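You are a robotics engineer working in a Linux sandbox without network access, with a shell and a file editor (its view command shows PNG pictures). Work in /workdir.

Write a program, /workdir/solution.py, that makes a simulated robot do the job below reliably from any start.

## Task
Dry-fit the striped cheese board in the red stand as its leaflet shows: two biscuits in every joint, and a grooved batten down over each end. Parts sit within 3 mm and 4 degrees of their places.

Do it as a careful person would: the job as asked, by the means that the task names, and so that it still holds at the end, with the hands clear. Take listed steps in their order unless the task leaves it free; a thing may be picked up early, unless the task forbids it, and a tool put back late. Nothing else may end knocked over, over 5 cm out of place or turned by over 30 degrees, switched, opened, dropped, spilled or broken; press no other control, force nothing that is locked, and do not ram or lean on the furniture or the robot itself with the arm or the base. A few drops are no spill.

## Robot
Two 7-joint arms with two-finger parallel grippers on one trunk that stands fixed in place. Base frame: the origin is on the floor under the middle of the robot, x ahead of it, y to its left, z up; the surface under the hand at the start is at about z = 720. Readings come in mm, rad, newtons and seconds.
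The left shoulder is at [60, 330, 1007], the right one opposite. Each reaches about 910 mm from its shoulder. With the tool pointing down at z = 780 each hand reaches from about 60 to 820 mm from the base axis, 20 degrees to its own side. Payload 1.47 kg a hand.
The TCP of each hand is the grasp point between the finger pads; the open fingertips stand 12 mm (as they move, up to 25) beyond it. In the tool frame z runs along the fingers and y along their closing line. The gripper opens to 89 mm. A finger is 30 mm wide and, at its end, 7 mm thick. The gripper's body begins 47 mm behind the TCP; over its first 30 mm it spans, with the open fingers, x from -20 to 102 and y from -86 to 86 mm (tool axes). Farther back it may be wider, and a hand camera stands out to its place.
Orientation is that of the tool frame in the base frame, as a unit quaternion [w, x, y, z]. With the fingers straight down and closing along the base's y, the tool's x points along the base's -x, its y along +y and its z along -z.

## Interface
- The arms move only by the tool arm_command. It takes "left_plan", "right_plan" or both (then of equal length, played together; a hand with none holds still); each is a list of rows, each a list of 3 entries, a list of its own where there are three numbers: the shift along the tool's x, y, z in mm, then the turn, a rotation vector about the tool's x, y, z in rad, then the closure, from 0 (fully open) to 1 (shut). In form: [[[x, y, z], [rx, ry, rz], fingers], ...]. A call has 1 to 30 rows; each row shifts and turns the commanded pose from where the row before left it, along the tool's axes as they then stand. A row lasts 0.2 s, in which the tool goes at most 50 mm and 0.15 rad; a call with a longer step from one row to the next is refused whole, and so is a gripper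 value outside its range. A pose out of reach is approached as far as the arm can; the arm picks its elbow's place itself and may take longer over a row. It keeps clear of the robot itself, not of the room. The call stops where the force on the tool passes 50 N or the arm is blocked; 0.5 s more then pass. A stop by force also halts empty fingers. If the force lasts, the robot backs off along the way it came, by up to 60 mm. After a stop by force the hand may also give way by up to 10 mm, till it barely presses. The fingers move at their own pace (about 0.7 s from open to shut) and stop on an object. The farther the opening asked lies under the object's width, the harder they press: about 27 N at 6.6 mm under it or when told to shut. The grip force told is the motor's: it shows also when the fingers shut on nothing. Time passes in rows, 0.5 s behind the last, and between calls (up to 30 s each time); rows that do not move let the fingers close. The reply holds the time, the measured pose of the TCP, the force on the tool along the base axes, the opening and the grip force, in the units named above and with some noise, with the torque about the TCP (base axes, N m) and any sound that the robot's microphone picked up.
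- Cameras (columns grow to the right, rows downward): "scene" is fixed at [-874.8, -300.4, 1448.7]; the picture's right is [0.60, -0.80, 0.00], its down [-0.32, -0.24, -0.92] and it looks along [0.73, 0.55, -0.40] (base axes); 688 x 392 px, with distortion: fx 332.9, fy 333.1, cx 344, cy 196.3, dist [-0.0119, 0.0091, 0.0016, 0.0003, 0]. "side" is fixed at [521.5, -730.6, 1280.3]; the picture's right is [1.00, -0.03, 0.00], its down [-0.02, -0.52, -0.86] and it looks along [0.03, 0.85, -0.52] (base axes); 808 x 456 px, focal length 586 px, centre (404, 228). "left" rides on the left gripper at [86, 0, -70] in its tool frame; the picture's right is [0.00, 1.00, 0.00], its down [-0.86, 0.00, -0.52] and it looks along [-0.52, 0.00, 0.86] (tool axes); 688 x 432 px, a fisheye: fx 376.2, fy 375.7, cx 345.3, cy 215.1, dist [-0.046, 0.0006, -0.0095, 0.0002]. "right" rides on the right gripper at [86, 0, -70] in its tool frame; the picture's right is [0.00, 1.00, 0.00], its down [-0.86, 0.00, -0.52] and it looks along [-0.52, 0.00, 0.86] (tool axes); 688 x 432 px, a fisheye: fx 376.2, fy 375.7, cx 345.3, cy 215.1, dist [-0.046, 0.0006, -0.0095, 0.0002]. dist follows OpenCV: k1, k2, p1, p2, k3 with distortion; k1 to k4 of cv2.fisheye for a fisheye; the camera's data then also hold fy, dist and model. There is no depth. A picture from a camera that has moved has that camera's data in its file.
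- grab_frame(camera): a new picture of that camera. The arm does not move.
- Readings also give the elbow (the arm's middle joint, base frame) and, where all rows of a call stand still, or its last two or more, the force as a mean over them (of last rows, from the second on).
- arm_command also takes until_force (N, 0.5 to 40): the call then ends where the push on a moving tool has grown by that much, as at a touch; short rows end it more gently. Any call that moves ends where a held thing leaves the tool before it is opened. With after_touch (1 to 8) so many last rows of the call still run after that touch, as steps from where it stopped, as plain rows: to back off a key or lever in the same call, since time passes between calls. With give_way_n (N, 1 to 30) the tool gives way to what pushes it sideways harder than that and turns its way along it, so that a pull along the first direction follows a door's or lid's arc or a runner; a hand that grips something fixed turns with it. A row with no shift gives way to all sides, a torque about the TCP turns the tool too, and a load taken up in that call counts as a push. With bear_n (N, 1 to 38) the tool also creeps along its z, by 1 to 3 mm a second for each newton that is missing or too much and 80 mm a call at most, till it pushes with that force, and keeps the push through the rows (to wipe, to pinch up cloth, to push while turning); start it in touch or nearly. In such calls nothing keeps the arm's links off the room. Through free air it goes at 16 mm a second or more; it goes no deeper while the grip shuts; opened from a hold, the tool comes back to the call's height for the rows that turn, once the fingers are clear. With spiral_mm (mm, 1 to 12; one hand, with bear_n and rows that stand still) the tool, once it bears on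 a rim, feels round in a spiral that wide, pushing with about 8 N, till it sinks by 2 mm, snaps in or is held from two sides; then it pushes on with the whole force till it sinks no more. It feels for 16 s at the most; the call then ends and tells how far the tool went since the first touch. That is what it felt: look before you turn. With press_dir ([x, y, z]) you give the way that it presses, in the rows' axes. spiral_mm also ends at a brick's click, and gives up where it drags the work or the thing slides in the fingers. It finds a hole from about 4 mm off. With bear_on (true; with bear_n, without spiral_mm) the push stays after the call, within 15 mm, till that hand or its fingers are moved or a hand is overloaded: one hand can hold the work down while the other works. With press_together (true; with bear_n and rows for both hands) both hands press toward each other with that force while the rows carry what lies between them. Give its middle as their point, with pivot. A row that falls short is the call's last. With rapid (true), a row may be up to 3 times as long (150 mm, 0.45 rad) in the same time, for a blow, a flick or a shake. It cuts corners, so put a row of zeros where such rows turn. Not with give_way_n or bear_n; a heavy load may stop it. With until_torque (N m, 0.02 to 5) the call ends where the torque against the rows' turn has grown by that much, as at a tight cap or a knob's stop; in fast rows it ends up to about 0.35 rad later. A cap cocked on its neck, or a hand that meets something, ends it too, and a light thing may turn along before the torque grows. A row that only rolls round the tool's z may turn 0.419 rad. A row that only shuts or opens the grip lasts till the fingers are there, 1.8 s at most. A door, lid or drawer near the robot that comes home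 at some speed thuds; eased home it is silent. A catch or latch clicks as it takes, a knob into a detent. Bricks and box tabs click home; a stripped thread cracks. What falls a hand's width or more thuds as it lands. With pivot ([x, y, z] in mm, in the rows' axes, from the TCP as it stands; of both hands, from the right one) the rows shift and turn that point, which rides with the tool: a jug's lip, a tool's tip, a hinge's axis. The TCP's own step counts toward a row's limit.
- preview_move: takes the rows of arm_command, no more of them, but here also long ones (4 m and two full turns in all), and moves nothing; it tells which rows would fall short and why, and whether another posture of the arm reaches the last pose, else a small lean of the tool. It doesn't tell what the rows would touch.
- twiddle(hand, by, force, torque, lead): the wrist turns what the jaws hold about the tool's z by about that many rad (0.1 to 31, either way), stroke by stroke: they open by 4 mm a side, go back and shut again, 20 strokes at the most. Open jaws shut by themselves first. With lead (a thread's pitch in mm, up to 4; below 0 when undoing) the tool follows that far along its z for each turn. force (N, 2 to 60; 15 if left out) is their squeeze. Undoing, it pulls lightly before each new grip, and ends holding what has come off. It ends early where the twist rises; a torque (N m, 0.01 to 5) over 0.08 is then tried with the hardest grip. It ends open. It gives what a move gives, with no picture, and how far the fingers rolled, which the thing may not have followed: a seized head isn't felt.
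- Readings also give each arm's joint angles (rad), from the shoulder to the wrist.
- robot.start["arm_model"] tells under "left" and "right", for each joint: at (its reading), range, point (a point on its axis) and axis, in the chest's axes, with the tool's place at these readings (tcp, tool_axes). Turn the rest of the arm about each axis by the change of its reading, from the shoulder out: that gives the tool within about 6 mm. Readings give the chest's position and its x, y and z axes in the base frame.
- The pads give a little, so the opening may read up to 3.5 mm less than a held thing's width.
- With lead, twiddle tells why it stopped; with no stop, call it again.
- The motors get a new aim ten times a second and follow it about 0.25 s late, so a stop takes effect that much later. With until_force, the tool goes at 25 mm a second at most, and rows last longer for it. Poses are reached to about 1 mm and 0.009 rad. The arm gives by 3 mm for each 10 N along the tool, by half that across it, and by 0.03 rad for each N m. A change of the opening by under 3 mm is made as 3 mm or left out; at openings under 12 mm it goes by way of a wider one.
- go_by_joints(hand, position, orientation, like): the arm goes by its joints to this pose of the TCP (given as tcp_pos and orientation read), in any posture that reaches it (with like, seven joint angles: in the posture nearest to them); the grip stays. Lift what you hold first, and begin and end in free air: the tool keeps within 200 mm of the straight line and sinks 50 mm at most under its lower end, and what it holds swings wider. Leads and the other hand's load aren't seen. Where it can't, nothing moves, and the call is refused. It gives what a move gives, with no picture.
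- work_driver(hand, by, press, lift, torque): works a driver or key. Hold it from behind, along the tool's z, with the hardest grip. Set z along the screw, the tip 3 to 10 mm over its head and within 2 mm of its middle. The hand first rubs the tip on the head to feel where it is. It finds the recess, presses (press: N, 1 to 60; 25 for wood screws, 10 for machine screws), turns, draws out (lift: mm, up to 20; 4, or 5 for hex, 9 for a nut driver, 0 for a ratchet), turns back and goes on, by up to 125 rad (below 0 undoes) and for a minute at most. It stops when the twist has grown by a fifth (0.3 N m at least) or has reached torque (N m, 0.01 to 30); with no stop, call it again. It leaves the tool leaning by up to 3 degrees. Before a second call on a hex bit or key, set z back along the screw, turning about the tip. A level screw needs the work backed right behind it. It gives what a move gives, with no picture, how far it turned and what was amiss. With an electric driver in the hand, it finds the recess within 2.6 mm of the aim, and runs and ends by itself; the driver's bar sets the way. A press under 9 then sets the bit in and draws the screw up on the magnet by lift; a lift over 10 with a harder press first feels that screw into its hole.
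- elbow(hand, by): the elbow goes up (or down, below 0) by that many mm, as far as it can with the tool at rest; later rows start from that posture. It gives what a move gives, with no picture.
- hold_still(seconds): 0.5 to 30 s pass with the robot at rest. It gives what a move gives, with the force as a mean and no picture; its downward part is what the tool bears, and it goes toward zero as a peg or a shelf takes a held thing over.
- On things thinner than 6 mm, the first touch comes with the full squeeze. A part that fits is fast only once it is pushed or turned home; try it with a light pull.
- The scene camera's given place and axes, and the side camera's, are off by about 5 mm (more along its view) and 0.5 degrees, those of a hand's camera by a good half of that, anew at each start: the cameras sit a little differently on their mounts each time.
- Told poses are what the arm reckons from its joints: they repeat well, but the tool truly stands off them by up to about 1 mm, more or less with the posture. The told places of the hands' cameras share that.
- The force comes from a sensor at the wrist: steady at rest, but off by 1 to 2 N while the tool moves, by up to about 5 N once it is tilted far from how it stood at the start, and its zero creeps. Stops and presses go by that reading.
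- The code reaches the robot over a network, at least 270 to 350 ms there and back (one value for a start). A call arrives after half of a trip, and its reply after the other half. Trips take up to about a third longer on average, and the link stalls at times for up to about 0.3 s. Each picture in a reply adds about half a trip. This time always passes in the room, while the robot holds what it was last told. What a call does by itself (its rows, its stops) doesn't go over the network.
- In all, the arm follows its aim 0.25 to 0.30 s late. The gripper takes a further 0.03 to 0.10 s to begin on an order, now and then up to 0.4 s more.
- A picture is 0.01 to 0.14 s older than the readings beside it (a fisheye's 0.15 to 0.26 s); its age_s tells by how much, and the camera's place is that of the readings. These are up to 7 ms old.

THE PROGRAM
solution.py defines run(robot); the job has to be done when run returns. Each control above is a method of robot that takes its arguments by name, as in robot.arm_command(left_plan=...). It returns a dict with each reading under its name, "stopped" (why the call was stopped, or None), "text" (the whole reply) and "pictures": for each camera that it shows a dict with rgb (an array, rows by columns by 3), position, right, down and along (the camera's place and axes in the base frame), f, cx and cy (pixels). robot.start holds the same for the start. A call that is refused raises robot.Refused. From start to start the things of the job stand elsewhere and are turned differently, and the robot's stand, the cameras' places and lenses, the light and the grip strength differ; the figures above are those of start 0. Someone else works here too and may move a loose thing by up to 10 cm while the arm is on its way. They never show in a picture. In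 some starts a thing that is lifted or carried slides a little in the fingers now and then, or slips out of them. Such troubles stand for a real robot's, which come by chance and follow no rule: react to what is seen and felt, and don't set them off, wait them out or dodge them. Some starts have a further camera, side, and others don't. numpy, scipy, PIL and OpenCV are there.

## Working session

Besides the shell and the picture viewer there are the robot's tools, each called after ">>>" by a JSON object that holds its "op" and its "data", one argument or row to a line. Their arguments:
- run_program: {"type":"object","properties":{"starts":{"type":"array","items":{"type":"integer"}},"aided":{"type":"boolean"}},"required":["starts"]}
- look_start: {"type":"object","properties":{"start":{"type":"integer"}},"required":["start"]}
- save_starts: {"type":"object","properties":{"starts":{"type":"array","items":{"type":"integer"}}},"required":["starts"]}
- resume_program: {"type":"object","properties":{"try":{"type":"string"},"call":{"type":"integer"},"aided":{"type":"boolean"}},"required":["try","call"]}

Start 0 reads:
time_s: 0.0
left_tcp_pos: [451.4, 242.4, 1034.2]
left_orientation: [0.0, 0.0, 1.0, 0.0]
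left_ft_force: [0.0, 0.0, 0.0]
left_wrist_torque: [0.0, 0.0, 0.0]
left_gripper_width: 88.8
left_grip_force: 0.0
left_joint angles: [1.272, -0.45, -0.874, 2.108, -0.349, 1.347, -2.613]
left_elbow: [70.1, 434.9, 1284.9]
right_tcp_pos: [492.4, -264.8, 1015.5]
right_orientation: [0.0, 0.001, 1.0, 0.0]
right_ft_force: [0.0, 0.0, 0.0]
right_wrist_torque: [0.0, 0.0, 0.0]
right_gripper_width: 88.8
right_grip_force: 0.0
right_joint angles: [1.777, -0.803, -1.213, 1.993, -0.74, 1.517, -2.389]
right_elbow: [149.0, -514.0, 1224.0]
chest position: [-0.0, -0.0, 1007.1]
chest axes: [[1.0, 0.0, 0.0], [0.0, 1.0, 0.0], [0.0, 0.0, 1.0]]
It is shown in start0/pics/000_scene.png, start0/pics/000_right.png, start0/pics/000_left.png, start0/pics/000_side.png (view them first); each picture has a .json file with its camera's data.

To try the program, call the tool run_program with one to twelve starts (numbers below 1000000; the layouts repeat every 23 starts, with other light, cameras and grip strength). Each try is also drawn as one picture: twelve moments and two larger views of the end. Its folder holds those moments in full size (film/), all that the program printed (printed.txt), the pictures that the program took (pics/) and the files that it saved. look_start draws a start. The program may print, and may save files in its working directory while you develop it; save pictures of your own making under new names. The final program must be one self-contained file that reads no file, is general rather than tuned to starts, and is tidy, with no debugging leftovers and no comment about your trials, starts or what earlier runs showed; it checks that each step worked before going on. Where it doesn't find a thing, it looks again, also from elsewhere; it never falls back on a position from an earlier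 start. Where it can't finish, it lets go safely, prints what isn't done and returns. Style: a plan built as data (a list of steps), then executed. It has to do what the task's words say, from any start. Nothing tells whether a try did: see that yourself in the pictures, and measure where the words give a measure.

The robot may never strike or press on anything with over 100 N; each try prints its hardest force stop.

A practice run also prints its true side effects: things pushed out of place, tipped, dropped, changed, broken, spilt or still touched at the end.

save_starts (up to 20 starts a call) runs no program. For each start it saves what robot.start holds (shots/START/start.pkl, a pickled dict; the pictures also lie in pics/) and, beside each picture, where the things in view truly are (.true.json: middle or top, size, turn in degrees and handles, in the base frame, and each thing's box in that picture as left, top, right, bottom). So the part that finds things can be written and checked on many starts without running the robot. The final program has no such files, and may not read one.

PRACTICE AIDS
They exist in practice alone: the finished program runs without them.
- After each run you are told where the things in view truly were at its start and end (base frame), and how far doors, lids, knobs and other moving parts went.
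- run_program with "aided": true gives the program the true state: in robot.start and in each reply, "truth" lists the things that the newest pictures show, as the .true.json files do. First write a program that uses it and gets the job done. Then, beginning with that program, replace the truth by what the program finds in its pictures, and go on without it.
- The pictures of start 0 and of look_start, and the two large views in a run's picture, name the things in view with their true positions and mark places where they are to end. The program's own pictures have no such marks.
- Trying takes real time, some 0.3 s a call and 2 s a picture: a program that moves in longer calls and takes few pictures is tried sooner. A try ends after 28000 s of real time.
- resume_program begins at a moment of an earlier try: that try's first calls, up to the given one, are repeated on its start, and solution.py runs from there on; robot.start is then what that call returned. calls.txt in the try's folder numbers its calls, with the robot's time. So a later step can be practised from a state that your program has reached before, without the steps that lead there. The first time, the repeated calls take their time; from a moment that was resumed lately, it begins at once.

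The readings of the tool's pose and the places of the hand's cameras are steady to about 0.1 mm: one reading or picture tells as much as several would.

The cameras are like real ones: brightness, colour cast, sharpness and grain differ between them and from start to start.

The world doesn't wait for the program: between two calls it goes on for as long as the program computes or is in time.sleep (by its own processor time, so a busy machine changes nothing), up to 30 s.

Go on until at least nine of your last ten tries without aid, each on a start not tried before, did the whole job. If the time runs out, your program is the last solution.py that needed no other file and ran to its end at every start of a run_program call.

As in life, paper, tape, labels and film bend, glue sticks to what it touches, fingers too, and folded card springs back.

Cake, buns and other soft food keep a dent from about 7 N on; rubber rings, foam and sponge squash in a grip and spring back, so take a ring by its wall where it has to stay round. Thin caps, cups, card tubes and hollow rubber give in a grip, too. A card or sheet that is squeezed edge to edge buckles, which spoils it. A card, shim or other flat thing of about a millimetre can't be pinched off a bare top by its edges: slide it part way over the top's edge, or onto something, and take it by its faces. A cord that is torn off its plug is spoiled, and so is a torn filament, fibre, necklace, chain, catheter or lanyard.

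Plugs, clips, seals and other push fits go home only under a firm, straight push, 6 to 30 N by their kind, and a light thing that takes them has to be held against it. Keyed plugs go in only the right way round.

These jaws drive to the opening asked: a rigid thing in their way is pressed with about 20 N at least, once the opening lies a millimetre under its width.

```bash
cd /workdir; ls -laR . | head -50; cat start0/pics/*.json; nproc; free -g; python3 -V; pip list 2>/dev/null
```

```text
.:
total 16
drwxr-xr-x  4 agent agent 4096 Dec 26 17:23 .
drwxr-xr-x 22 root  root  4096 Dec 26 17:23 ..
drwxr-xr-x  2 agent agent 4096 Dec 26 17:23 pics
drwxr-xr-x  3 agent agent 4096 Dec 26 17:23 start0

./pics:
total 8
drwxr-xr-x 2 agent agent 4096 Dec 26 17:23 .
drwxr-xr-x 4 agent agent 4096 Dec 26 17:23 ..

./start0:
total 12
drwxr-xr-x 3 agent agent 4096 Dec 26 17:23 .
drwxr-xr-x 4 agent agent 4096 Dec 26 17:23 ..
drwxr-xr-x 2 agent agent 4096 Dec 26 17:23 pics

./start0/pics:
total 1660
drwxr-xr-x 2 agent agent   4096 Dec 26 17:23 .
drwxr-xr-x 3 agent agent   4096 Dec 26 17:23 ..
-rw-r--r-- 1 agent agent    270 Jan  1  1970 000_left.json
-rw-r--r-- 1 agent agent 338073 Jan  1  1970 000_left.png
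-rw-r--r-- 1 agent agent    272 Jan  1  1970 000_right.json
-rw-r--r-- 1 agent agent 376026 Jan  1  1970 000_right.png
-rw-r--r-- 1 agent agent    276 Jan  1  1970 000_scene.json
-rw-r--r-- 1 agent agent 374565 Jan  1  1970 000_scene.png
-rw-r--r-- 1 agent agent    196 Jan  1  1970 000_side.json
-rw-r--r-- 1 agent agent 581005 Jan  1  1970 000_side.png
{"position": [363.8, 243.2, 1103.5], "right": [0.0017, 1.0, -0.0014], "down": [0.8557, -0.0007, 0.5175], "along": [0.5175, -0.002, -0.8557], "f": 376.2, "cx": 345.3, "cy": 215.1, "fy": 375.7, "dist": [-0.046, 0.0006, -0.0095, 0.0002], "model": "fisheye", "age_s": 0.188}{"position": [405.5, -264.2, 1084.0], "right": [0.0028, 1.0, -0.0004], "down": [0.8565, -0.0022, 0.5163], "along": [0.5163, -0.0018, -0.8565], "f": 376.2, "cx": 345.3, "cy": 215.1, "fy": 375.7, "dist": [-0.046, 0.0006, -0.0095, 0.0002], "model": "fisheye", "age_s": 0.236}{"position": [-874.8, -300.4, 1448.7], "right": [0.6015, -0.7989, 0.0], "down": [-0.3213, -0.2419, -0.9156], "along": [0.7315, 0.5507, -0.4021], "f": 332.9, "cx": 344.0, "cy": 196.3, "fy": 333.1, "dist": [-0.0119, 0.0091, 0.0016, 0.0003, 0], "model": "radial", "age_s": 0.098}{"position": [521.5, -730.6, 1280.3], "right": [0.9994, -0.0347, 0.0], "down": [-0.018, -0.5182, -0.8551], "along": [0.0297, 0.8546, -0.5185], "f": 585.8, "cx": 404.0, "cy": 228.0, "age_s": 0.105}2
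               total        used        free      shared  buff/cache   available
Mem:               3           0           3           0           0           3
Swap:              0           0           0
Python 3.13.15
```

View /workdir/start0/pics/000_scene.png

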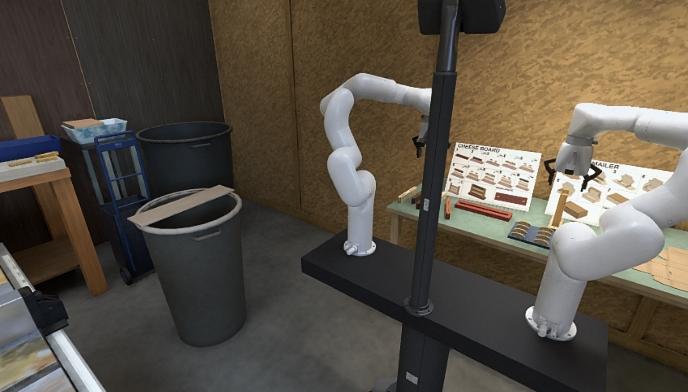

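View /workdir/start0/pics/000_side.png

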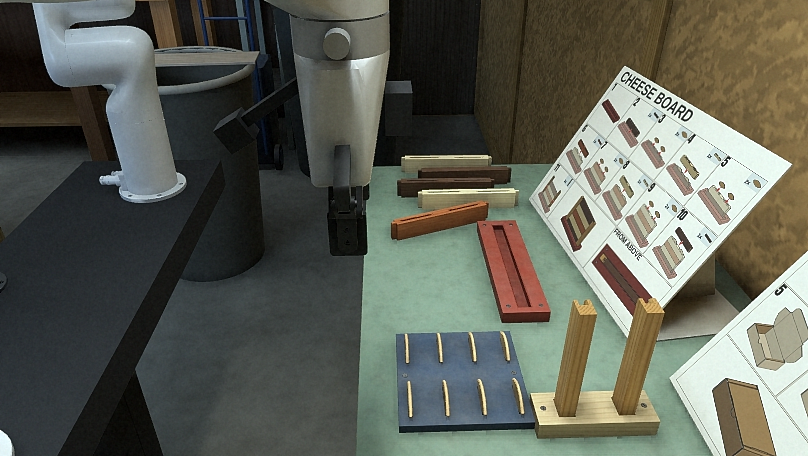

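View /workdir/start0/pics/000_left.png

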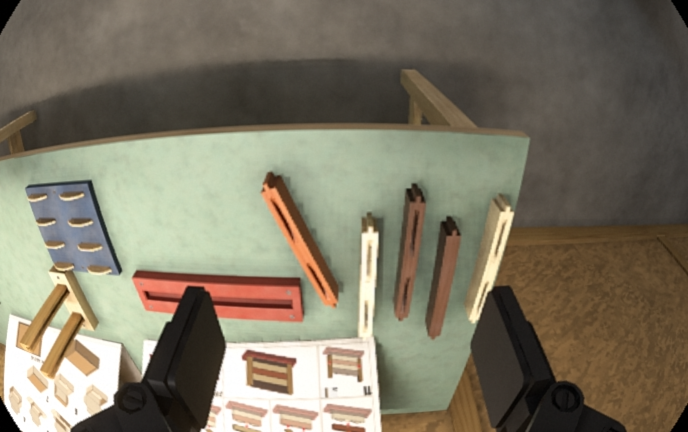

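View /workdir/start0/pics/000_right.png

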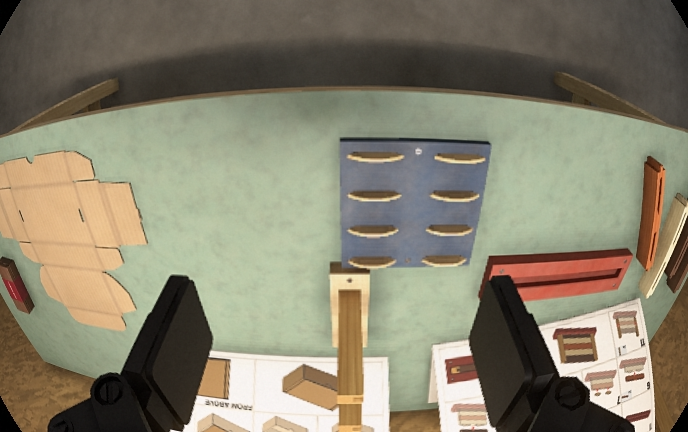

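>>> {"op": "save_starts", "data": {
  "starts": [0,1,2,3,4,5,6,7,8,9,10,11]
}}

```text
shots/0: start.pkl, 
shots/1: start.pkl, pics/000_scene.true.json, pics/000_right.true.json, pics/000_left.true.json, pics/000_side.true.json
shots/2: start.pkl, pics/000_scene.true.json, pics/000_right.true.json, pics/000_left.true.json, pics/000_side.true.json
shots/3: start.pkl, 
shots/4: start.pkl, pics/000_scene.true.json, pics/000_right.true.json, pics/000_left.true.json, pics/000_side.true.json
shots/5: start.pkl, 
shots/6: start.pkl, pics/000_scene.true.json, pics/000_right.true.json, pics/000_left.true.json, pics/000_side.true.json
shots/7: start.pkl, pics/000_scene.true.json, pics/000_right.true.json, pics/000_left.true.json, pics/000_side.true.json
shots/8: start.pkl, pics/000_scene.true.json, pics/000_right.true.json, pics/000_left.true.json, pics/000_side.true.json
shots/9: start.pkl, pics/000_scene.true.json, pics/000_right.true.json, pics/000_left.true.json, pics/000_side.true.json
shots/10: start.pkl, 
shots/11: start.pkl, pics/000_scene.true.json, pics/000_right.true.json, pics/000_left.true.json, pics/000_side.true.json
```

>>> {"op": "look_start", "data": {
  "start": 1
}}

```text
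time_s: 0.0
left_tcp_pos: [450.9, 102.7, 988.7]
left_orientation: [0.0, 0.0, 1.0, 0.0]
left_ft_force: [0.0, 0.0, 0.0]
left_wrist_torque: [0.0, 0.0, 0.0]
left_gripper_width: 88.9
left_grip_force: 0.0
left_joint angles: [0.503, -0.072, 0.023, 2.058, 0.002, 1.154, -2.616]
left_elbow: [87.0, 314.1, 1303.0]
right_tcp_pos: [529.3, -389.3, 994.3]
right_orientation: [0.002, -0.001, 1.0, 0.0]
right_ft_force: [0.0, 0.0, 0.0]
right_wrist_torque: [0.0, 0.0, 0.0]
right_gripper_width: 88.9
right_grip_force: 0.0
right_joint angles: [-1.758, -0.349, 1.477, 1.958, 0.372, 1.237, 2.728]
right_elbow: [129.0, -246.0, 1284.1]
chest position: [0.2, 0.1, 1007.0]
chest axes: [[1.0, 0.0, 0.0], [0.0, 1.0, 0.0], [0.0, 0.0, 1.0]]
pictures: runs/002_start1/pics/000_scene.png, runs/002_start1/pics/000_right.png, runs/002_start1/pics/000_left.png, runs/002_start1/pics/000_side.png
```

```bash
cd /workdir; ls -R shots | head -80; ls -R runs; cat shots/1/pics/000_left.true.json; echo; cat shots/1/pics/000_side.true.json
```

```text
shots:
0
1
10
11
2
3
4
5
6
7
8
9

shots/0:
pics
start.pkl

shots/0/pics:
000_left.json
000_left.png
000_right.json
000_right.png
000_scene.json
000_scene.png
000_side.json
000_side.png

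shots/1:
pics
start.pkl

shots/1/pics:
000_left.json
000_left.png
000_left.true.json
000_right.json
000_right.png
000_right.true.json
000_scene.json
000_scene.png
000_scene.true.json
000_side.json
000_side.png
000_side.true.json

shots/10:
pics
start.pkl

shots/10/pics:
000_left.json
000_left.png
000_right.json
000_right.png
000_scene.json
000_scene.png
000_side.json
000_side.png

shots/11:
pics
start.pkl

shots/11/pics:
000_left.json
000_left.png
000_left.true.json
000_right.json
000_right.png
000_right.true.json
000_scene.json
000_scene.png
000_scene.true.json
000_side.json
000_side.png
000_side.true.json

shots/2:
pics
runs:
002_start1

runs/002_start1:
pics

runs/002_start1/pics:
000_left.json
000_left.png
000_right.json
000_right.png
000_scene.json
000_scene.png
000_side.json
000_side.png
{"time_s": 0.0, "things": [{"name": "tongued walnut stave", "centre": [799.0, 2.0, 737.0], "size": [196.0, 18.0, 34.0], "yaw": 96.0, "tilt": 0, "foot_top_z": [720.0, 754.0], "box": [212, 336, 342, 376]}, {"name": "tongued maple stave", "centre": [618.0, 210.0, 737.0], "size": [196.0, 18.0, 34.0], "yaw": 177.0, "tilt": 0, "foot_top_z": [720.0, 754.0], "box": [416, 174, 469, 330]}, {"name": "tongued cherry stave", "centre": [594.0, -41.0, 737.0], "size": [196.0, 18.0, 34.0], "yaw": -108.0, "tilt": 0, "foot_top_z": [720.0, 754.0], "box": [131, 205, 301, 279]}, {"name": "tongued maple stave", "centre": [505.0, -53.0, 737.0], "size": [196.0, 18.0, 34.0], "yaw": -95.0, "tilt": 0, "foot_top_z": [720.0, 754.0], "box": [103, 141, 286, 193]}, {"name": "tongued walnut stave", "centre": [764.0, 288.0, 737.0], "size": [196.0, 18.0, 34.0], "yaw": 12.0, "tilt": 180, "foot_top_z": [720.0, 754.0], "box": [460, 281, 488, 384]}, {"name": "oval beech biscuit", "centre": [549.0, -246.0, 737.0], "size":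 [56.0, 4.0, 23.0], "yaw": -90.0, "tilt": 0, "foot_top_z": [726.0, 749.0], "box": [55, 203, 83, 213]}, {"name": "oval beech biscuit", "centre": [593.0, -246.0, 737.0], "size": [56.0, 4.0, 23.0], "yaw": -90.0, "tilt": 0, "foot_top_z": [726.0, 749.0], "box": [65, 232, 94, 243]}, {"name": "oval beech biscuit", "centre": [637.0, -246.0, 737.0], "size": [56.0, 4.0, 23.0], "yaw": -90.0, "tilt": 0, "foot_top_z": [726.0, 749.0], "box": [76, 257, 105, 271]}, {"name": "oval beech biscuit", "centre": [681.0, -246.0, 737.0], "size": [56.0, 4.0, 23.0], "yaw": -90.0, "tilt": 0, "foot_top_z": [726.0, 749.0], "box": [86, 280, 116, 295]}, {"name": "oval beech biscuit", "centre": [549.0, -334.0, 737.0], "size": [56.0, 4.0, 23.0], "yaw": -90.0, "tilt": 0, "foot_top_z": [726.0, 749.0], "box": [20, 204, 42, 213]}, {"name": "oval beech biscuit", "centre": [593.0, -334.0, 737.0], "size": [56.0, 4.0, 23.0], "yaw": -90.0, "tilt": 0, "foot_top_z": [726.0, 749.0], "box": [30, 230, 52, 240]}, {"name": "oval beech biscuit", "centre": [637.0, -334.0, 737.0], "size": [56.0, 4.0, 23.0], "yaw": -90.0, "tilt": 0, "foot_top_z": [726.0, 749.0], "box": [40, 254, 63, 266]}, {"name": "oval beech biscuit", "centre": [681.0, -334.0, 737.0], "size": [56.0, 4.0, 23.0], "yaw": -90.0, "tilt": 0, "foot_top_z": [726.0, 749.0], "box": [50, 275, 74, 289]}, {"name": "grooved oak batten", "centre": [730.0, -360.0, 811.0], "size": [26.0, 18.0, 170.0], "yaw": -90.0, "tilt": 0, "foot_top_z": [726.0, 896.0], "box": [2, 287, 88, 400]}, {"name": "grooved oak batten", "centre": [800.0, -360.0, 811.0], "size": [26.0, 18.0, 170.0], "yaw": -90.0, "tilt": 0, "foot_top_z": [726.0, 896.0], "box": [22, 315, 107, 424]}, {"name": "brown mailer left inner wall", "centre": [625.0, -654.0, 721.0], "handles": [[625.0, -638.0, 721.0]], "moves":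 "turns", "axis": [1.0, 0.0, 0.0], "pivot": [625.0, -677.0, 721.0], "now": 0.0, "shut_open": [90.0, 0.0], "box": [-40, 217, -16, 258]}]}
{"time_s": 0.0, "things": [{"name": "tongued walnut stave", "centre": [799.0, 2.0, 737.0], "size": [196.0, 18.0, 34.0], "yaw": 96.0, "tilt": 0, "foot_top_z": [720.0, 754.0], "box": [602, 96, 627, 111]}, {"name": "tongued maple stave", "centre": [618.0, 210.0, 737.0], "size": [196.0, 18.0, 34.0], "yaw": 177.0, "tilt": 0, "foot_top_z": [720.0, 754.0], "box": [597, 115, 625, 139]}, {"name": "tongued cherry stave", "centre": [594.0, -41.0, 737.0], "size": [196.0, 18.0, 34.0], "yaw": -108.0, "tilt": 0, "foot_top_z": [720.0, 754.0], "box": [630, 113, 666, 123]}, {"name": "tongued maple stave", "centre": [505.0, -53.0, 737.0], "size": [196.0, 18.0, 34.0], "yaw": -95.0, "tilt": 0, "foot_top_z": [720.0, 754.0], "box": [647, 118, 678, 132]}, {"name": "tongued walnut stave", "centre": [764.0, 288.0, 737.0], "size": [196.0, 18.0, 34.0], "yaw": 12.0, "tilt": 180, "foot_top_z": [720.0, 754.0], "box": [566, 108, 597, 128]}, {"name": "oval beech biscuit", "centre": [549.0, -246.0, 737.0], "size": [56.0, 4.0, 23.0], "yaw": -90.0, "tilt": 0, "foot_top_z": [726.0, 749.0]}, {"name": "oval beech biscuit", "centre": [593.0, -246.0, 737.0], "size": [56.0, 4.0, 23.0], "yaw": -90.0, "tilt": 0, "foot_top_z": [726.0, 749.0]}, {"name": "oval beech biscuit", "centre": [637.0, -246.0, 737.0], "size": [56.0, 4.0, 23.0], "yaw": -90.0, "tilt": 0, "foot_top_z": [726.0, 749.0]}, {"name": "oval beech biscuit", "centre": [681.0, -246.0, 737.0], "size": [56.0, 4.0, 23.0], "yaw": -90.0, "tilt": 0, "foot_top_z": [726.0, 749.0]}, {"name": "oval beech biscuit", "centre": [549.0, -334.0, 737.0], "size": [56.0, 4.0, 23.0], "yaw": -90.0, "tilt": 0, "foot_top_z": [726.0, 749.0]}, {"name":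 "oval beech biscuit", "centre": [593.0, -334.0, 737.0], "size": [56.0, 4.0, 23.0], "yaw": -90.0, "tilt": 0, "foot_top_z": [726.0, 749.0]}, {"name": "oval beech biscuit", "centre": [637.0, -334.0, 737.0], "size": [56.0, 4.0, 23.0], "yaw": -90.0, "tilt": 0, "foot_top_z": [726.0, 749.0]}, {"name": "oval beech biscuit", "centre": [681.0, -334.0, 737.0], "size": [56.0, 4.0, 23.0], "yaw": -90.0, "tilt": 0, "foot_top_z": [726.0, 749.0]}, {"name": "grooved oak batten", "centre": [730.0, -360.0, 811.0], "size": [26.0, 18.0, 170.0], "yaw": -90.0, "tilt": 0, "foot_top_z": [726.0, 896.0], "box": [667, 87, 674, 95]}, {"name": "grooved oak batten", "centre": [800.0, -360.0, 811.0], "size": [26.0, 18.0, 170.0], "yaw": -90.0, "tilt": 0, "foot_top_z": [726.0, 896.0], "box": [657, 63, 671, 90]}, {"name": "brown mailer left inner wall", "centre": [625.0, -654.0, 721.0], "handles": [[625.0, -638.0, 721.0]], "moves": "turns", "axis": [1.0, 0.0, 0.0], "pivot": [625.0, -677.0, 721.0], "now": 0.0, "shut_open": [90.0, 0.0], "box": [707, 90, 724, 98]}]}
```

View /workdir/runs/002_start1/pics/000_side.png

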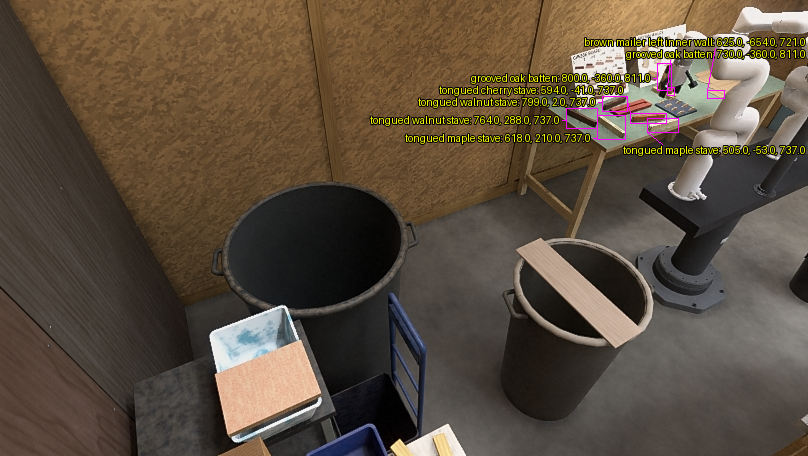

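View /workdir/runs/002_start1/pics/000_left.png

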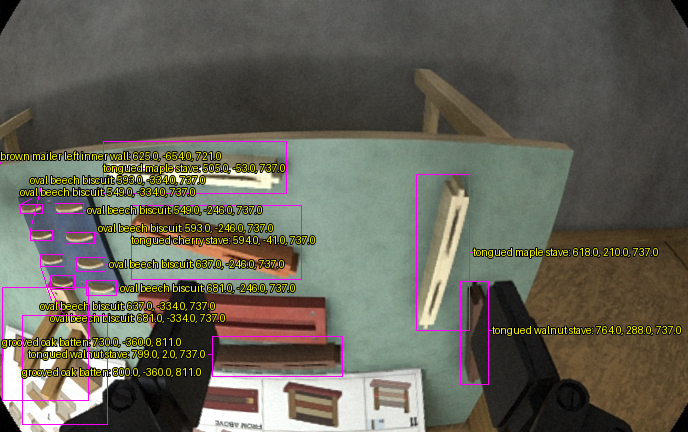

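>>> {"op": "save_starts", "data": {
  "starts": [12,13,14,15,16,17,18,19,20,21,22]
}}

```text
shots/12: start.pkl, pics/000_scene.true.json, pics/000_right.true.json, pics/000_left.true.json, pics/000_side.true.json
shots/13: start.pkl, 
shots/14: start.pkl, pics/000_scene.true.json, pics/000_right.true.json, pics/000_left.true.json, pics/000_side.true.json
shots/15: start.pkl, 
shots/16: start.pkl, pics/000_scene.true.json, pics/000_right.true.json, pics/000_left.true.json, pics/000_side.true.json
shots/17: start.pkl, 
shots/18: start.pkl, 
shots/19: start.pkl, 
shots/20: start.pkl, 
shots/21: start.pkl, pics/000_scene.true.json, pics/000_right.true.json, pics/000_left.true.json, pics/000_side.true.json
shots/22: start.pkl, pics/000_scene.true.json, pics/000_right.true.json, pics/000_left.true.json, pics/000_side.true.json
```

```bash
cd /workdir; python3 -c "
import pickle
s=pickle.load(open('shots/1/start.pkl','rb'))
for k,v in s.items():
    if k=='pictures':
        for c,p in v.items(): print(c,{a:(b if a!='rgb' else b.shape) for a,b in p.items()})
    else: print(k,repr(v))
"
python3 -c "
from PIL import Image
im=Image.open('start0/pics/000_side.png').crop((520,50,808,350)).resize((1152,1200),Image.LANCZOS); im.save('pics/a.png')"; python3 -c "import scipy,cv2,numpy;print(scipy.__version__,cv2.__version__,numpy.__version__)"; which gcc g++ cc; python3 -c "import matplotlib"; python3 -c "import mujoco"
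```

```text
stopped None
text 'time_s: 0.0\nleft_tcp_pos: [450.9, 102.7, 988.7]\nleft_orientation: [0.0, 0.0, 1.0, 0.0]\nleft_ft_force: [0.0, 0.0, 0.0]\nleft_wrist_torque: [0.0, 0.0, 0.0]\nleft_gripper_width: 88.9\nleft_grip_force: 0.0\nleft_joint angles: [0.503, -0.072, 0.023, 2.058, 0.002, 1.154, -2.616]\nleft_elbow: [87.0, 314.1, 1303.0]\nright_tcp_pos: [529.3, -389.3, 994.3]\nright_orientation: [0.002, -0.001, 1.0, 0.0]\nright_ft_force: [0.0, 0.0, 0.0]\nright_wrist_torque: [0.0, 0.0, 0.0]\nright_gripper_width: 88.9\nright_grip_force: 0.0\nright_joint angles: [-1.758, -0.349, 1.477, 1.958, 0.372, 1.237, 2.728]\nright_elbow: [129.0, -246.0, 1284.1]\nchest position: [0.2, 0.1, 1007.0]\nchest axes: [[1.0, 0.0, 0.0], [0.0, 1.0, 0.0], [0.0, 0.0, 1.0]]'
time_s 0.0
left_tcp_pos [450.9, 102.7, 988.7]
left_orientation [0.0, 0.0, 1.0, 0.0]
left_ft_force [0.0, 0.0, 0.0]
left_wrist_torque [0.0, 0.0, 0.0]
left_gripper_width 88.9
left_grip_force 0.0
left_joint angles [0.503, -0.072, 0.023, 2.058, 0.002, 1.154, -2.616]
left_elbow [87.0, 314.1, 1303.0]
right_tcp_pos [529.3, -389.3, 994.3]
right_orientation [0.002, -0.001, 1.0, 0.0]
right_ft_force [0.0, 0.0, 0.0]
right_wrist_torque [0.0, 0.0, 0.0]
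right_gripper_width 88.9
right_grip_force 0.0
right_joint angles [-1.758, -0.349, 1.477, 1.958, 0.372, 1.237, 2.728]
right_elbow [129.0, -246.0, 1284.1]
chest position [0.2, 0.1, 1007.0]
chest axes [[1.0, 0.0, 0.0], [0.0, 1.0, 0.0], [0.0, 0.0, 1.0]]
scene {'position': array([ -269.3, -1067. ,  1504.9]), 'right': array([ 0.8895, -0.457 ,  0.    ]), 'down': array([-0.19  , -0.3698, -0.9095]), 'along': array([ 0.4156,  0.809 , -0.4158]), 'f': 514.5, 'cx': 344.0, 'cy': 196.3, 'fy': 514.8, 'dist': array([-0.0119,  0.0091,  0.0016,  0.0003,  0.    ]), 'model': 'radial', 'age_s': 0.11, 'rgb': (392, 688, 3)}
right {'position': array([ 442.1, -388.9, 1062.8]), 'right': array([2.0e-04, 1.0e+00, 1.1e-03]), 'down': array([ 8.534e-01, -8.000e-04,  5.213e-01]), 'along': array([ 0.5213,  0.0009, -0.8534]), 'f': 376.2, 'cx': 345.3, 'cy': 215.1, 'fy': 375.7, 'dist': array([-0.046 ,  0.0006, -0.0095,  0.0002]), 'model': 'fisheye', 'age_s': 0.184, 'rgb': (432, 688, 3)}
left {'position': array([ 363.7,  103.4, 1058.5]), 'right': array([9.e-04, 1.e+00, 6.e-04]), 'down': array([ 0.8548, -0.0012,  0.5189]), 'along': array([ 0.5189, -0.    , -0.8548]), 'f': 376.2, 'cx': 345.3, 'cy': 215.1, 'fy': 375.7, 'dist': array([-0.046 ,  0.0006, -0.0095,  0.0002]), 'model': 'fisheye', 'age_s': 0.19, 'rgb': (432, 688, 3)}
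side {'position': array([-789. , 2150.2, 2049.1]), 'right': array([-0.4442, -0.8959,  0.    ]), 'down': array([-0.6264,  0.3106, -0.715 ]), 'along': array([ 0.6406, -0.3176, -0.6991]), 'f': 451.9, 'cx': 404.0, 'cy': 228.0, 'age_s': 0.119, 'rgb': (456, 808, 3)}
arm_model {'left': {'at': [0.50318, -0.07121, 0.02269, 2.05809, 0.0014, 1.15419, -2.61625], 'range': [[-3.05433, 3.05433], [-2.02458, 2.05949], [-3.05433, 3.05433], [-0.05236, 3.15905], [-3.05433, 3.05433], [-1.65806, 3.10669], [-3.05433, 3.05433]], 'point': [[60.0, 330.0, 0.0], [60.0, 330.0, 0.0], [41.8, 340.0, 292.3], [87.0, 313.8, 296.0], [385.1, 140.9, 228.4], [385.1, 140.9, 228.4], [450.9, 102.8, 131.5]], 'axis': [[0.0, 0.0, -1.0], [0.4822, 0.8761, 0.0], [0.0623, -0.0343, -0.9975], [0.5019, 0.8649, 0.0016], [-0.7914, 0.4585, 0.4042], [0.5014, 0.8652, 0.0003], [-0.0006, 0.0, 1.0]], 'slides': [False, False, False, False, False, False, False], 'tcp': [451.0, 102.8, -18.3], 'tool_axes': [[-1.0, -0.0001, -0.0006], [-0.0001, 1.0, 0.0], [0.0006, 0.0, -1.0]]}, 'right': {'at': [-1.75755, -0.34976, 1.47707, 1.95843, 0.37123, 1.23691, 2.72795], 'range': [[-3.05433, 3.05433], [-2.02458, 2.05949], [-3.05433, 3.05433], [-0.05236, 3.15905], [-3.05433, 3.05433], [-1.65806, 3.10669], [-3.05433, 3.05433]], 'point': [[60.0, -330.0, 0.0], [60.0, -330.0, 0.0], [78.6, -231.4, 275.3], [129.1, -245.6, 277.0], [458.7, -359.0, 233.9], [458.7, -359.0, 233.9], [528.6, -389.4, 137.1]], 'axis': [[0.0, 0.0, 1.0], [0.9826, -0.1857, 0.0], [0.0636, 0.3366, 0.9395], [0.2657, 0.9017, -0.3411], [0.8665, -0.3785, -0.3254], [0.4009, 0.9161, 0.002], [0.0031, 0.0008, -1.0]], 'slides': [False, False, False, False, False, False, False], 'tcp': [529.1, -389.3, -12.7], 'tool_axes': [[-1.0, -0.0011, -0.0031], [-0.0011, 1.0, 0.0008], [0.0031, 0.0008, -1.0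]]}}
1.16.1 4.12.0 2.3.5which: no gcc in (/usr/local/sbin:/usr/local/bin:/usr/sbin:/usr/bin:/sbin:/bin)
which: no g++ in (/usr/local/sbin:/usr/local/bin:/usr/sbin:/usr/bin:/sbin:/bin)
which: no cc in (/usr/local/sbin:/usr/local/bin:/usr/sbin:/usr/bin:/sbin:/bin)
Traceback (most recent call last):
  File "<string>", line 1, in <module>
    import matplotlib
ModuleNotFoundError: No module named 'matplotlib'
```

View /workdir/pics/a.png

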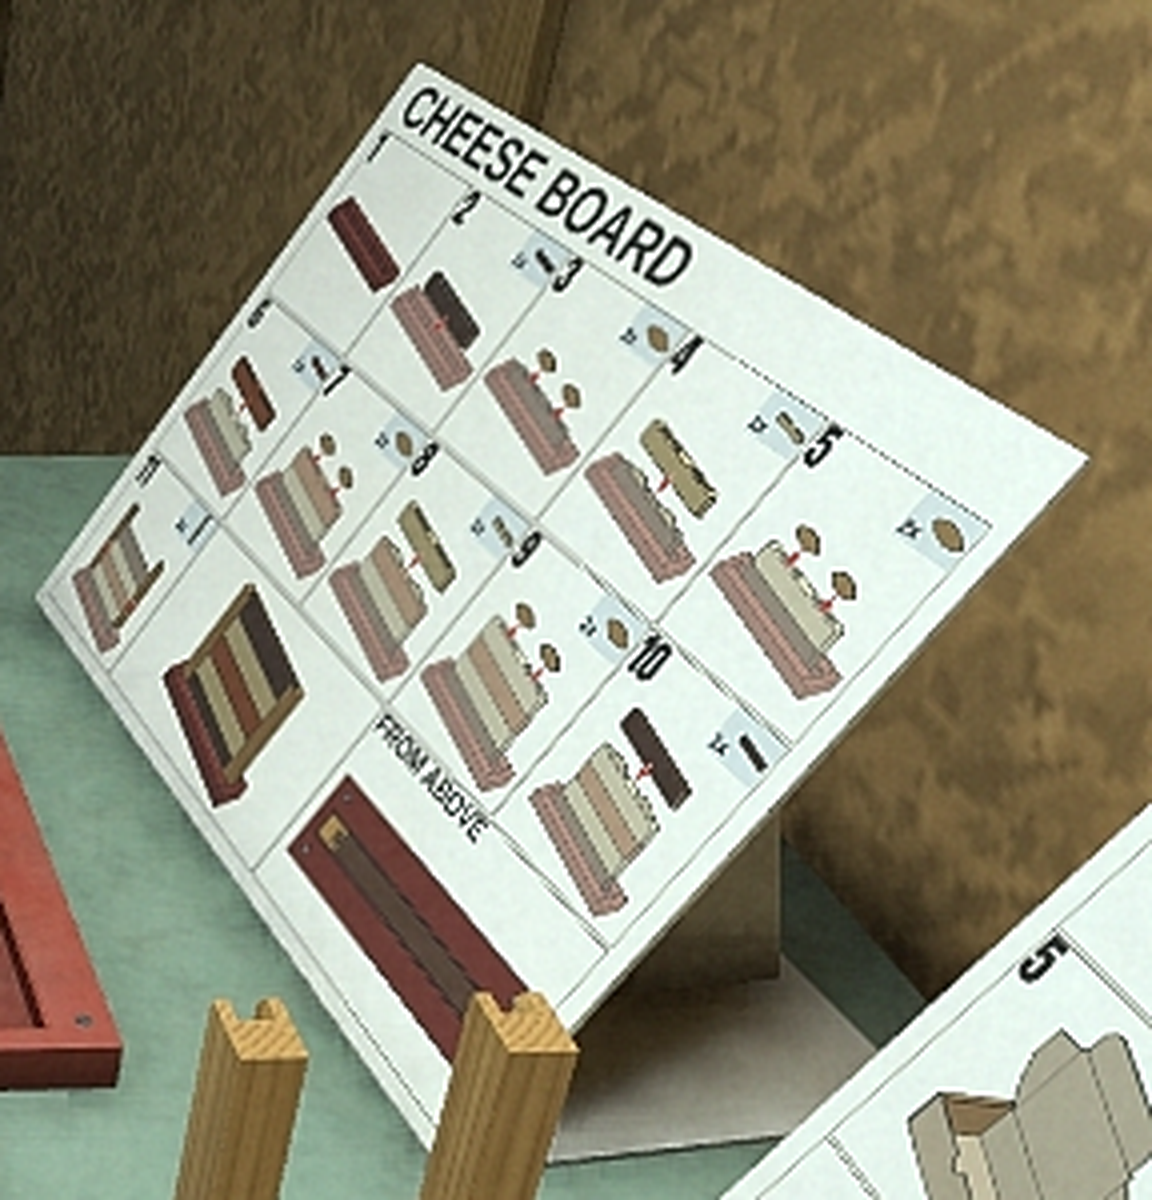

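```bash
cd /workdir; cat > survey.py <<'E'
import pickle, json, glob, os
from PIL import Image
import numpy as np
for s in range(23):
    st=pickle.load(open(f'shots/{s}/start.pkl','rb'))
    print('==',s,st['left_tcp_pos'],st['right_tcp_pos'],list(st['pictures']), st['chest position'])
    seen={}
    for f in glob.glob(f'shots/{s}/pics/*.true.json'):
        for t in json.load(open(f))['things']:
            seen[(t['name'],tuple(t['centre']))]=t
    b=0
    for k,t in sorted(seen.items()):
        if 'biscuit' in k[0]:
            b+=1
            if b not in (1,8): continue
        print('   ',t['name'],t['centre'],t.get('size'),t.get('yaw'),t.get('tilt'))
for g in range(0,23,6):
    W=Image.new('RGB',(688*2,432*6))
    for i,s in enumerate(range(g,min(g+6,23))):
        W.paste(Image.open(f'shots/{s}/pics/000_right.png'),(0,432*i))
        W.paste(Image.open(f'shots/{s}/pics/000_left.png'),(688,432*i))
    W.save(f'pics/sv{g}.png')
E
python3 survey.py
```

```text
== 0 [451.4, 242.4, 1034.2] [492.4, -264.8, 1015.5] ['scene', 'right', 'left', 'side'] [-0.0, -0.0, 1007.1]
== 1 [450.9, 102.7, 988.7] [529.3, -389.3, 994.3] ['scene', 'right', 'left', 'side'] [0.2, 0.1, 1007.0]
    brown mailer left inner wall [625.0, -654.0, 721.0] None None None
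    grooved oak batten [730.0, -360.0, 811.0] [26.0, 18.0, 170.0] -90.0 0
    grooved oak batten [800.0, -360.0, 811.0] [26.0, 18.0, 170.0] -90.0 0
    oval beech biscuit [549.0, -334.0, 737.0] [56.0, 4.0, 23.0] -90.0 0
    oval beech biscuit [681.0, -246.0, 737.0] [56.0, 4.0, 23.0] -90.0 0
    tongued cherry stave [594.0, -41.0, 737.0] [196.0, 18.0, 34.0] -108.0 0
    tongued maple stave [505.0, -53.0, 737.0] [196.0, 18.0, 34.0] -95.0 0
    tongued maple stave [618.0, 210.0, 737.0] [196.0, 18.0, 34.0] 177.0 0
    tongued walnut stave [764.0, 288.0, 737.0] [196.0, 18.0, 34.0] 12.0 180
    tongued walnut stave [799.0, 2.0, 737.0] [196.0, 18.0, 34.0] 96.0 0
== 2 [425.2, 181.9, 1070.1] [504.3, -272.3, 988.2] ['scene', 'right', 'left', 'side'] [0.1, 0.1, 1006.9]
    brown mailer left inner wall [625.0, -504.0, 721.0] None None None
    grooved oak batten [730.0, -210.0, 811.0] [26.0, 18.0, 170.0] -90.0 0
    grooved oak batten [800.0, -210.0, 811.0] [26.0, 18.0, 170.0] -90.0 0
    oval beech biscuit [549.0, -184.0, 737.0] [56.0, 4.0, 23.0] -90.0 0
    oval beech biscuit [681.0, -96.0, 737.0] [56.0, 4.0, 23.0] -90.0 0
    tongued cherry stave [609.0, 309.0, 737.0] [196.0, 18.0, 34.0] -176.0 0
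    tongued maple stave [609.0, 459.0, 737.0] [196.0, 18.0, 34.0] 2.0 0
    tongued maple stave [811.0, 144.0, 737.0] [196.0, 18.0, 34.0] -62.0 0
    tongued walnut stave [573.0, 128.0, 737.0] [196.0, 18.0, 34.0] -39.0 0
    tongued walnut stave [698.0, 386.0, 737.0] [196.0, 18.0, 34.0] 19.0 180
== 3 [498.4, 43.4, 975.7] [420.7, -328.7, 1037.8] ['scene', 'right', 'left', 'side'] [0.1, -0.1, 1007.0]
== 4 [411.8, 211.8, 1019.5] [536.4, -192.8, 985.6] ['scene', 'right', 'left', 'side'] [0.1, 0.0, 1007.1]
    brown mailer left inner wall [625.0, -504.0, 721.0] None None None
    grooved oak batten [730.0, -210.0, 811.0] [26.0, 18.0, 170.0] -90.0 0
    grooved oak batten [800.0, -210.0, 811.0] [26.0, 18.0, 170.0] -90.0 0
    oval beech biscuit [549.0, -184.0, 737.0] [56.0, 4.0, 23.0] -90.0 0
    oval beech biscuit [681.0, -96.0, 737.0] [56.0, 4.0, 23.0] -90.0 0
    tongued cherry stave [770.0, 293.0, 737.0] [196.0, 18.0, 34.0] -24.0 0
    tongued maple stave [572.0, 70.0, 737.0] [196.0, 18.0, 34.0] -64.0 0
    tongued maple stave [741.0, 461.0, 737.0] [196.0, 18.0, 34.0] 11.0 0
    tongued walnut stave [576.0, 293.0, 737.0] [196.0, 18.0, 34.0] 123.0 0
    tongued walnut stave [685.0, 407.0, 737.0] [196.0, 18.0, 34.0] 0.0 180
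== 5 [468.2, 257.3, 980.1] [435.8, -155.8, 1068.8] ['scene', 'right', 'left', 'side'] [-0.0, -0.3, 1006.9]
== 6 [447.5, 120.5, 988.1] [556.6, -275.3, 995.5] ['scene', 'right', 'left', 'side'] [-0.0, 0.1, 1007.1]
    brown mailer left inner wall [625.0, -604.0, 721.0] None None None
    grooved oak batten [730.0, -310.0, 811.0] [26.0, 18.0, 170.0] -90.0 0
    grooved oak batten [800.0, -310.0, 811.0] [26.0, 18.0, 170.0] -90.0 0
    oval beech biscuit [549.0, -284.0, 737.0] [56.0, 4.0, 23.0] -90.0 0
    oval beech biscuit [681.0, -196.0, 737.0] [56.0, 4.0, 23.0] -90.0 0
    tongued cherry stave [807.0, 41.0, 737.0] [196.0, 18.0, 34.0] 102.0 0
    tongued maple stave [603.0, 357.0, 737.0] [196.0, 18.0, 34.0] -3.0 0
    tongued maple stave [632.0, 137.0, 737.0] [196.0, 18.0, 34.0] 71.0 0
    tongued walnut stave [685.0, 313.0, 737.0] [196.0, 18.0, 34.0] 3.0 180
    tongued walnut stave [706.0, 269.0, 737.0] [196.0, 18.0, 34.0] -3.0 0
== 7 [436.3, 153.8, 1040.0] [433.1, -161.8, 1057.6] ['scene', 'right', 'left', 'side'] [0.0, -0.0, 1007.2]
    grooved oak batten [730.0, -210.0, 811.0] [26.0, 18.0, 170.0] -90.0 0
    grooved oak batten [800.0, -210.0, 811.0] [26.0, 18.0, 170.0] -90.0 0
    oval beech biscuit [549.0, -184.0, 737.0] [56.0, 4.0, 23.0] -90.0 0
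    oval beech biscuit [681.0, -96.0, 737.0] [56.0, 4.0, 23.0] -90.0 0
    tongued cherry stave [583.0, 74.0, 737.0] [196.0, 18.0, 34.0] 75.0 0
    tongued maple stave [611.0, 363.0, 737.0] [196.0, 18.0, 34.0] -5.0 0
    tongued maple stave [645.0, 291.0, 737.0] [196.0, 18.0, 34.0] -163.0 0
    tongued walnut stave [724.0, 446.0, 737.0] [196.0, 18.0, 34.0] 0.0 180
    tongued walnut stave [822.0, 215.0, 737.0] [196.0, 18.0, 34.0] 90.0 0
== 8 [428.6, 174.3, 1052.5] [520.1, -213.7, 996.9] ['scene', 'right', 'left', 'side'] [0.1, 0.0, 1007.0]
    grooved oak batten [730.0, -310.0, 811.0] [26.0, 18.0, 170.0] -90.0 0
    grooved oak batten [800.0, -310.0, 811.0] [26.0, 18.0, 170.0] -90.0 0
    oval beech biscuit [549.0, -284.0, 737.0] [56.0, 4.0, 23.0] -90.0 0
    oval beech biscuit [681.0, -196.0, 737.0] [56.0, 4.0, 23.0] -90.0 0
    tongued cherry stave [584.0, -13.0, 737.0] [196.0, 18.0, 34.0] -27.0 0
    tongued maple stave [590.0, 136.0, 737.0] [196.0, 18.0, 34.0] 18.0 0
    tongued maple stave [716.0, 211.0, 737.0] [196.0, 18.0, 34.0] -7.0 0
    tongued walnut stave [670.0, 268.0, 737.0] [196.0, 18.0, 34.0] 3.0 0
    tongued walnut stave [780.0, 353.0, 737.0] [196.0, 18.0, 34.0] 1.0 180
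== 9 [508.1, 157.7, 974.7] [417.6, -199.7, 1033.3] ['scene', 'right', 'left', 'side'] [-0.1, -0.2, 1006.9]
    grooved oak batten [730.0, -310.0, 811.0] [26.0, 18.0, 170.0] -90.0 0
    grooved oak batten [800.0, -310.0, 811.0] [26.0, 18.0, 170.0] -90.0 0
    oval beech biscuit [549.0, -284.0, 737.0] [56.0, 4.0, 23.0] -90.0 0
    oval beech biscuit [681.0, -196.0, 737.0] [56.0, 4.0, 23.0] -90.0 0
    tongued cherry stave [542.0, 202.0, 737.0] [196.0, 18.0, 34.0] 100.0 0
    tongued maple stave [588.0, -39.0, 737.0] [196.0, 18.0, 34.0] 40.0 0
    tongued maple stave [733.0, 355.0, 737.0] [196.0, 18.0, 34.0] 1.0 0
    tongued walnut stave [693.0, 255.0, 737.0] [196.0, 18.0, 34.0] -9.0 180
    tongued walnut stave [695.0, 393.0, 737.0] [196.0, 18.0, 34.0] 2.0 0
== 10 [436.8, 152.9, 1027.7] [567.1, -262.9, 995.2] ['scene', 'right', 'left', 'side'] [-0.0, -0.0, 1007.1]
== 11 [489.5, 93.2, 974.1] [464.5, -359.7, 1061.1] ['scene', 'right', 'left', 'side'] [-0.2, -0.1, 1007.0]
    grooved oak batten [730.0, -410.0, 811.0] [26.0, 18.0, 170.0] -90.0 0
    grooved oak batten [800.0, -410.0, 811.0] [26.0, 18.0, 170.0] -90.0 0
    oval beech biscuit [549.0, -384.0, 737.0] [56.0, 4.0, 23.0] -90.0 0
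    oval beech biscuit [681.0, -296.0, 737.0] [56.0, 4.0, 23.0] -90.0 0
    tongued cherry stave [642.0, -73.0, 737.0] [196.0, 18.0, 34.0] -103.0 0
    tongued maple stave [543.0, 174.0, 737.0] [196.0, 18.0, 34.0] -79.0 0
    tongued maple stave [711.0, 130.0, 737.0] [196.0, 18.0, 34.0] -163.0 0
    tongued walnut stave [540.0, -73.0, 737.0] [196.0, 18.0, 34.0] -85.0 0
    tongued walnut stave [687.0, 235.0, 737.0] [196.0, 18.0, 34.0] 15.0 180
== 12 [443.6, 131.6, 987.5] [486.1, -304.8, 1030.0] ['scene', 'right', 'left', 'side'] [-0.0, -0.1, 1007.0]
    grooved oak batten [730.0, -310.0, 811.0] [26.0, 18.0, 170.0] -90.0 0
    grooved oak batten [800.0, -310.0, 811.0] [26.0, 18.0, 170.0] -90.0 0
    oval beech biscuit [549.0, -284.0, 737.0] [56.0, 4.0, 23.0] -90.0 0
    oval beech biscuit [681.0, -196.0, 737.0] [56.0, 4.0, 23.0] -90.0 0
    tongued cherry stave [759.0, 156.0, 737.0] [196.0, 18.0, 34.0] -171.0 0
    tongued maple stave [690.0, 356.0, 737.0] [196.0, 18.0, 34.0] -5.0 0
    tongued maple stave [722.0, 249.0, 737.0] [196.0, 18.0, 34.0] -10.0 0
    tongued walnut stave [610.0, 97.0, 737.0] [196.0, 18.0, 34.0] 78.0 0
    tongued walnut stave [695.0, 301.0, 737.0] [196.0, 18.0, 34.0] -1.0 180
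== 13 [566.7, 227.7, 973.3] [574.3, -245.2, 967.1] ['scene', 'right', 'left', 'side'] [-0.1, -0.0, 1007.0]
== 14 [451.7, 100.1, 1010.1] [321.6, -633.6, 1004.8] ['scene', 'right', 'left', 'side'] [0.1, 0.1, 1007.1]
    brown mailer left front ear [551.0, -663.0, 721.0] None None None
    grooved oak batten [730.0, -310.0, 811.0] [26.0, 18.0, 170.0] -90.0 0
    grooved oak batten [800.0, -310.0, 811.0] [26.0, 18.0, 170.0] -90.0 0
    oval beech biscuit [549.0, -284.0, 737.0] [56.0, 4.0, 23.0] -90.0 0
    oval beech biscuit [681.0, -196.0, 737.0] [56.0, 4.0, 23.0] -90.0 0
    tongued cherry stave [699.0, 171.0, 737.0] [196.0, 18.0, 34.0] 1.0 0
    tongued maple stave [695.0, 236.0, 737.0] [196.0, 18.0, 34.0] 8.0 0
    tongued maple stave [746.0, 366.0, 737.0] [196.0, 18.0, 34.0] 170.0 0
    tongued walnut stave [549.0, 109.0, 737.0] [196.0, 18.0, 34.0] -95.0 0
    tongued walnut stave [687.0, 308.0, 737.0] [196.0, 18.0, 34.0] 2.0 180
== 15 [485.9, 222.4, 1005.0] [487.3, -218.2, 1004.9] ['scene', 'right', 'left', 'side'] [0.0, 0.1, 1007.1]
== 16 [478.1, 238.4, 988.3] [445.4, -125.9, 1054.9] ['scene', 'right', 'left', 'side'] [-0.1, -0.2, 1006.9]
    grooved oak batten [730.0, -210.0, 811.0] [26.0, 18.0, 170.0] -90.0 0
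    grooved oak batten [800.0, -210.0, 811.0] [26.0, 18.0, 170.0] -90.0 0
    oval beech biscuit [549.0, -184.0, 737.0] [56.0, 4.0, 23.0] -90.0 0
    oval beech biscuit [681.0, -96.0, 737.0] [56.0, 4.0, 23.0] -90.0 0
    tongued cherry stave [663.0, 219.0, 737.0] [196.0, 18.0, 34.0] -117.0 0
    tongued maple stave [558.0, 215.0, 737.0] [196.0, 18.0, 34.0] -101.0 0
    tongued maple stave [795.0, 466.0, 737.0] [196.0, 18.0, 34.0] 10.0 0
    tongued walnut stave [652.0, 370.0, 737.0] [196.0, 18.0, 34.0] 2.0 0
    tongued walnut stave [685.0, 407.0, 737.0] [196.0, 18.0, 34.0] 0.0 180
== 17 [429.2, 172.8, 1050.1] [422.5, -189.7, 1056.0] ['scene', 'right', 'left', 'side'] [-0.1, -0.1, 1006.9]
== 18 [482.2, 627.3, 1007.3] [389.2, -250.6, 1051.6] ['scene', 'right', 'left', 'side'] [-0.1, -0.1, 1007.1]
== 19 [462.6, 652.8, 967.9] [477.4, -301.3, 979.3] ['scene', 'right', 'left', 'side'] [-0.1, 0.3, 1007.1]
== 20 [447.1, 119.2, 986.0] [454.1, -271.5, 1019.2] ['scene', 'right', 'left', 'side'] [0.1, -0.1, 1007.0]
== 21 [622.1, 219.3, 980.4] [424.4, -185.2, 1028.1] ['scene', 'right', 'left', 'side'] [0.1, 0.1, 1006.9]
    cheese board leaflet [982.0, 150.0, 853.0] [420.0, 193.0, 265.0] -90.0 0
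    grooved oak batten [730.0, -260.0, 811.0] [26.0, 18.0, 170.0] -90.0 0
    grooved oak batten [800.0, -260.0, 811.0] [26.0, 18.0, 170.0] -90.0 0
    oval beech biscuit [549.0, -234.0, 737.0] [56.0, 4.0, 23.0] -90.0 0
    oval beech biscuit [681.0, -146.0, 737.0] [56.0, 4.0, 23.0] -90.0 0
    tongued cherry stave [814.0, 10.0, 737.0] [196.0, 18.0, 34.0] 62.0 0
    tongued maple stave [600.0, 104.0, 737.0] [196.0, 18.0, 34.0] -130.0 0
    tongued maple stave [736.0, 398.0, 737.0] [196.0, 18.0, 34.0] -4.0 0
    tongued walnut stave [599.0, 275.0, 737.0] [196.0, 18.0, 34.0] -30.0 0
    tongued walnut stave [685.0, 357.0, 737.0] [196.0, 18.0, 34.0] 0.0 180
== 22 [448.3, 116.2, 974.7] [445.1, -291.7, 1023.9] ['scene', 'right', 'left', 'side'] [0.0, 0.0, 1006.9]
    grooved oak batten [730.0, -360.0, 811.0] [26.0, 18.0, 170.0] -90.0 0
    grooved oak batten [800.0, -360.0, 811.0] [26.0, 18.0, 170.0] -90.0 0
    oval beech biscuit [549.0, -334.0, 737.0] [56.0, 4.0, 23.0] -90.0 0
    oval beech biscuit [681.0, -246.0, 737.0] [56.0, 4.0, 23.0] -90.0 0
    tongued cherry stave [803.0, -142.0, 737.0] [196.0, 18.0, 34.0] 103.0 0
    tongued maple stave [646.0, 118.0, 737.0] [196.0, 18.0, 34.0] -172.0 0
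    tongued maple stave [754.0, 305.0, 737.0] [196.0, 18.0, 34.0] 5.0 0
    tongued walnut stave [603.0, 231.0, 737.0] [196.0, 18.0, 34.0] -14.0 180
    tongued walnut stave [698.0, 172.0, 737.0] [196.0, 18.0, 34.0] -1.0 0
```

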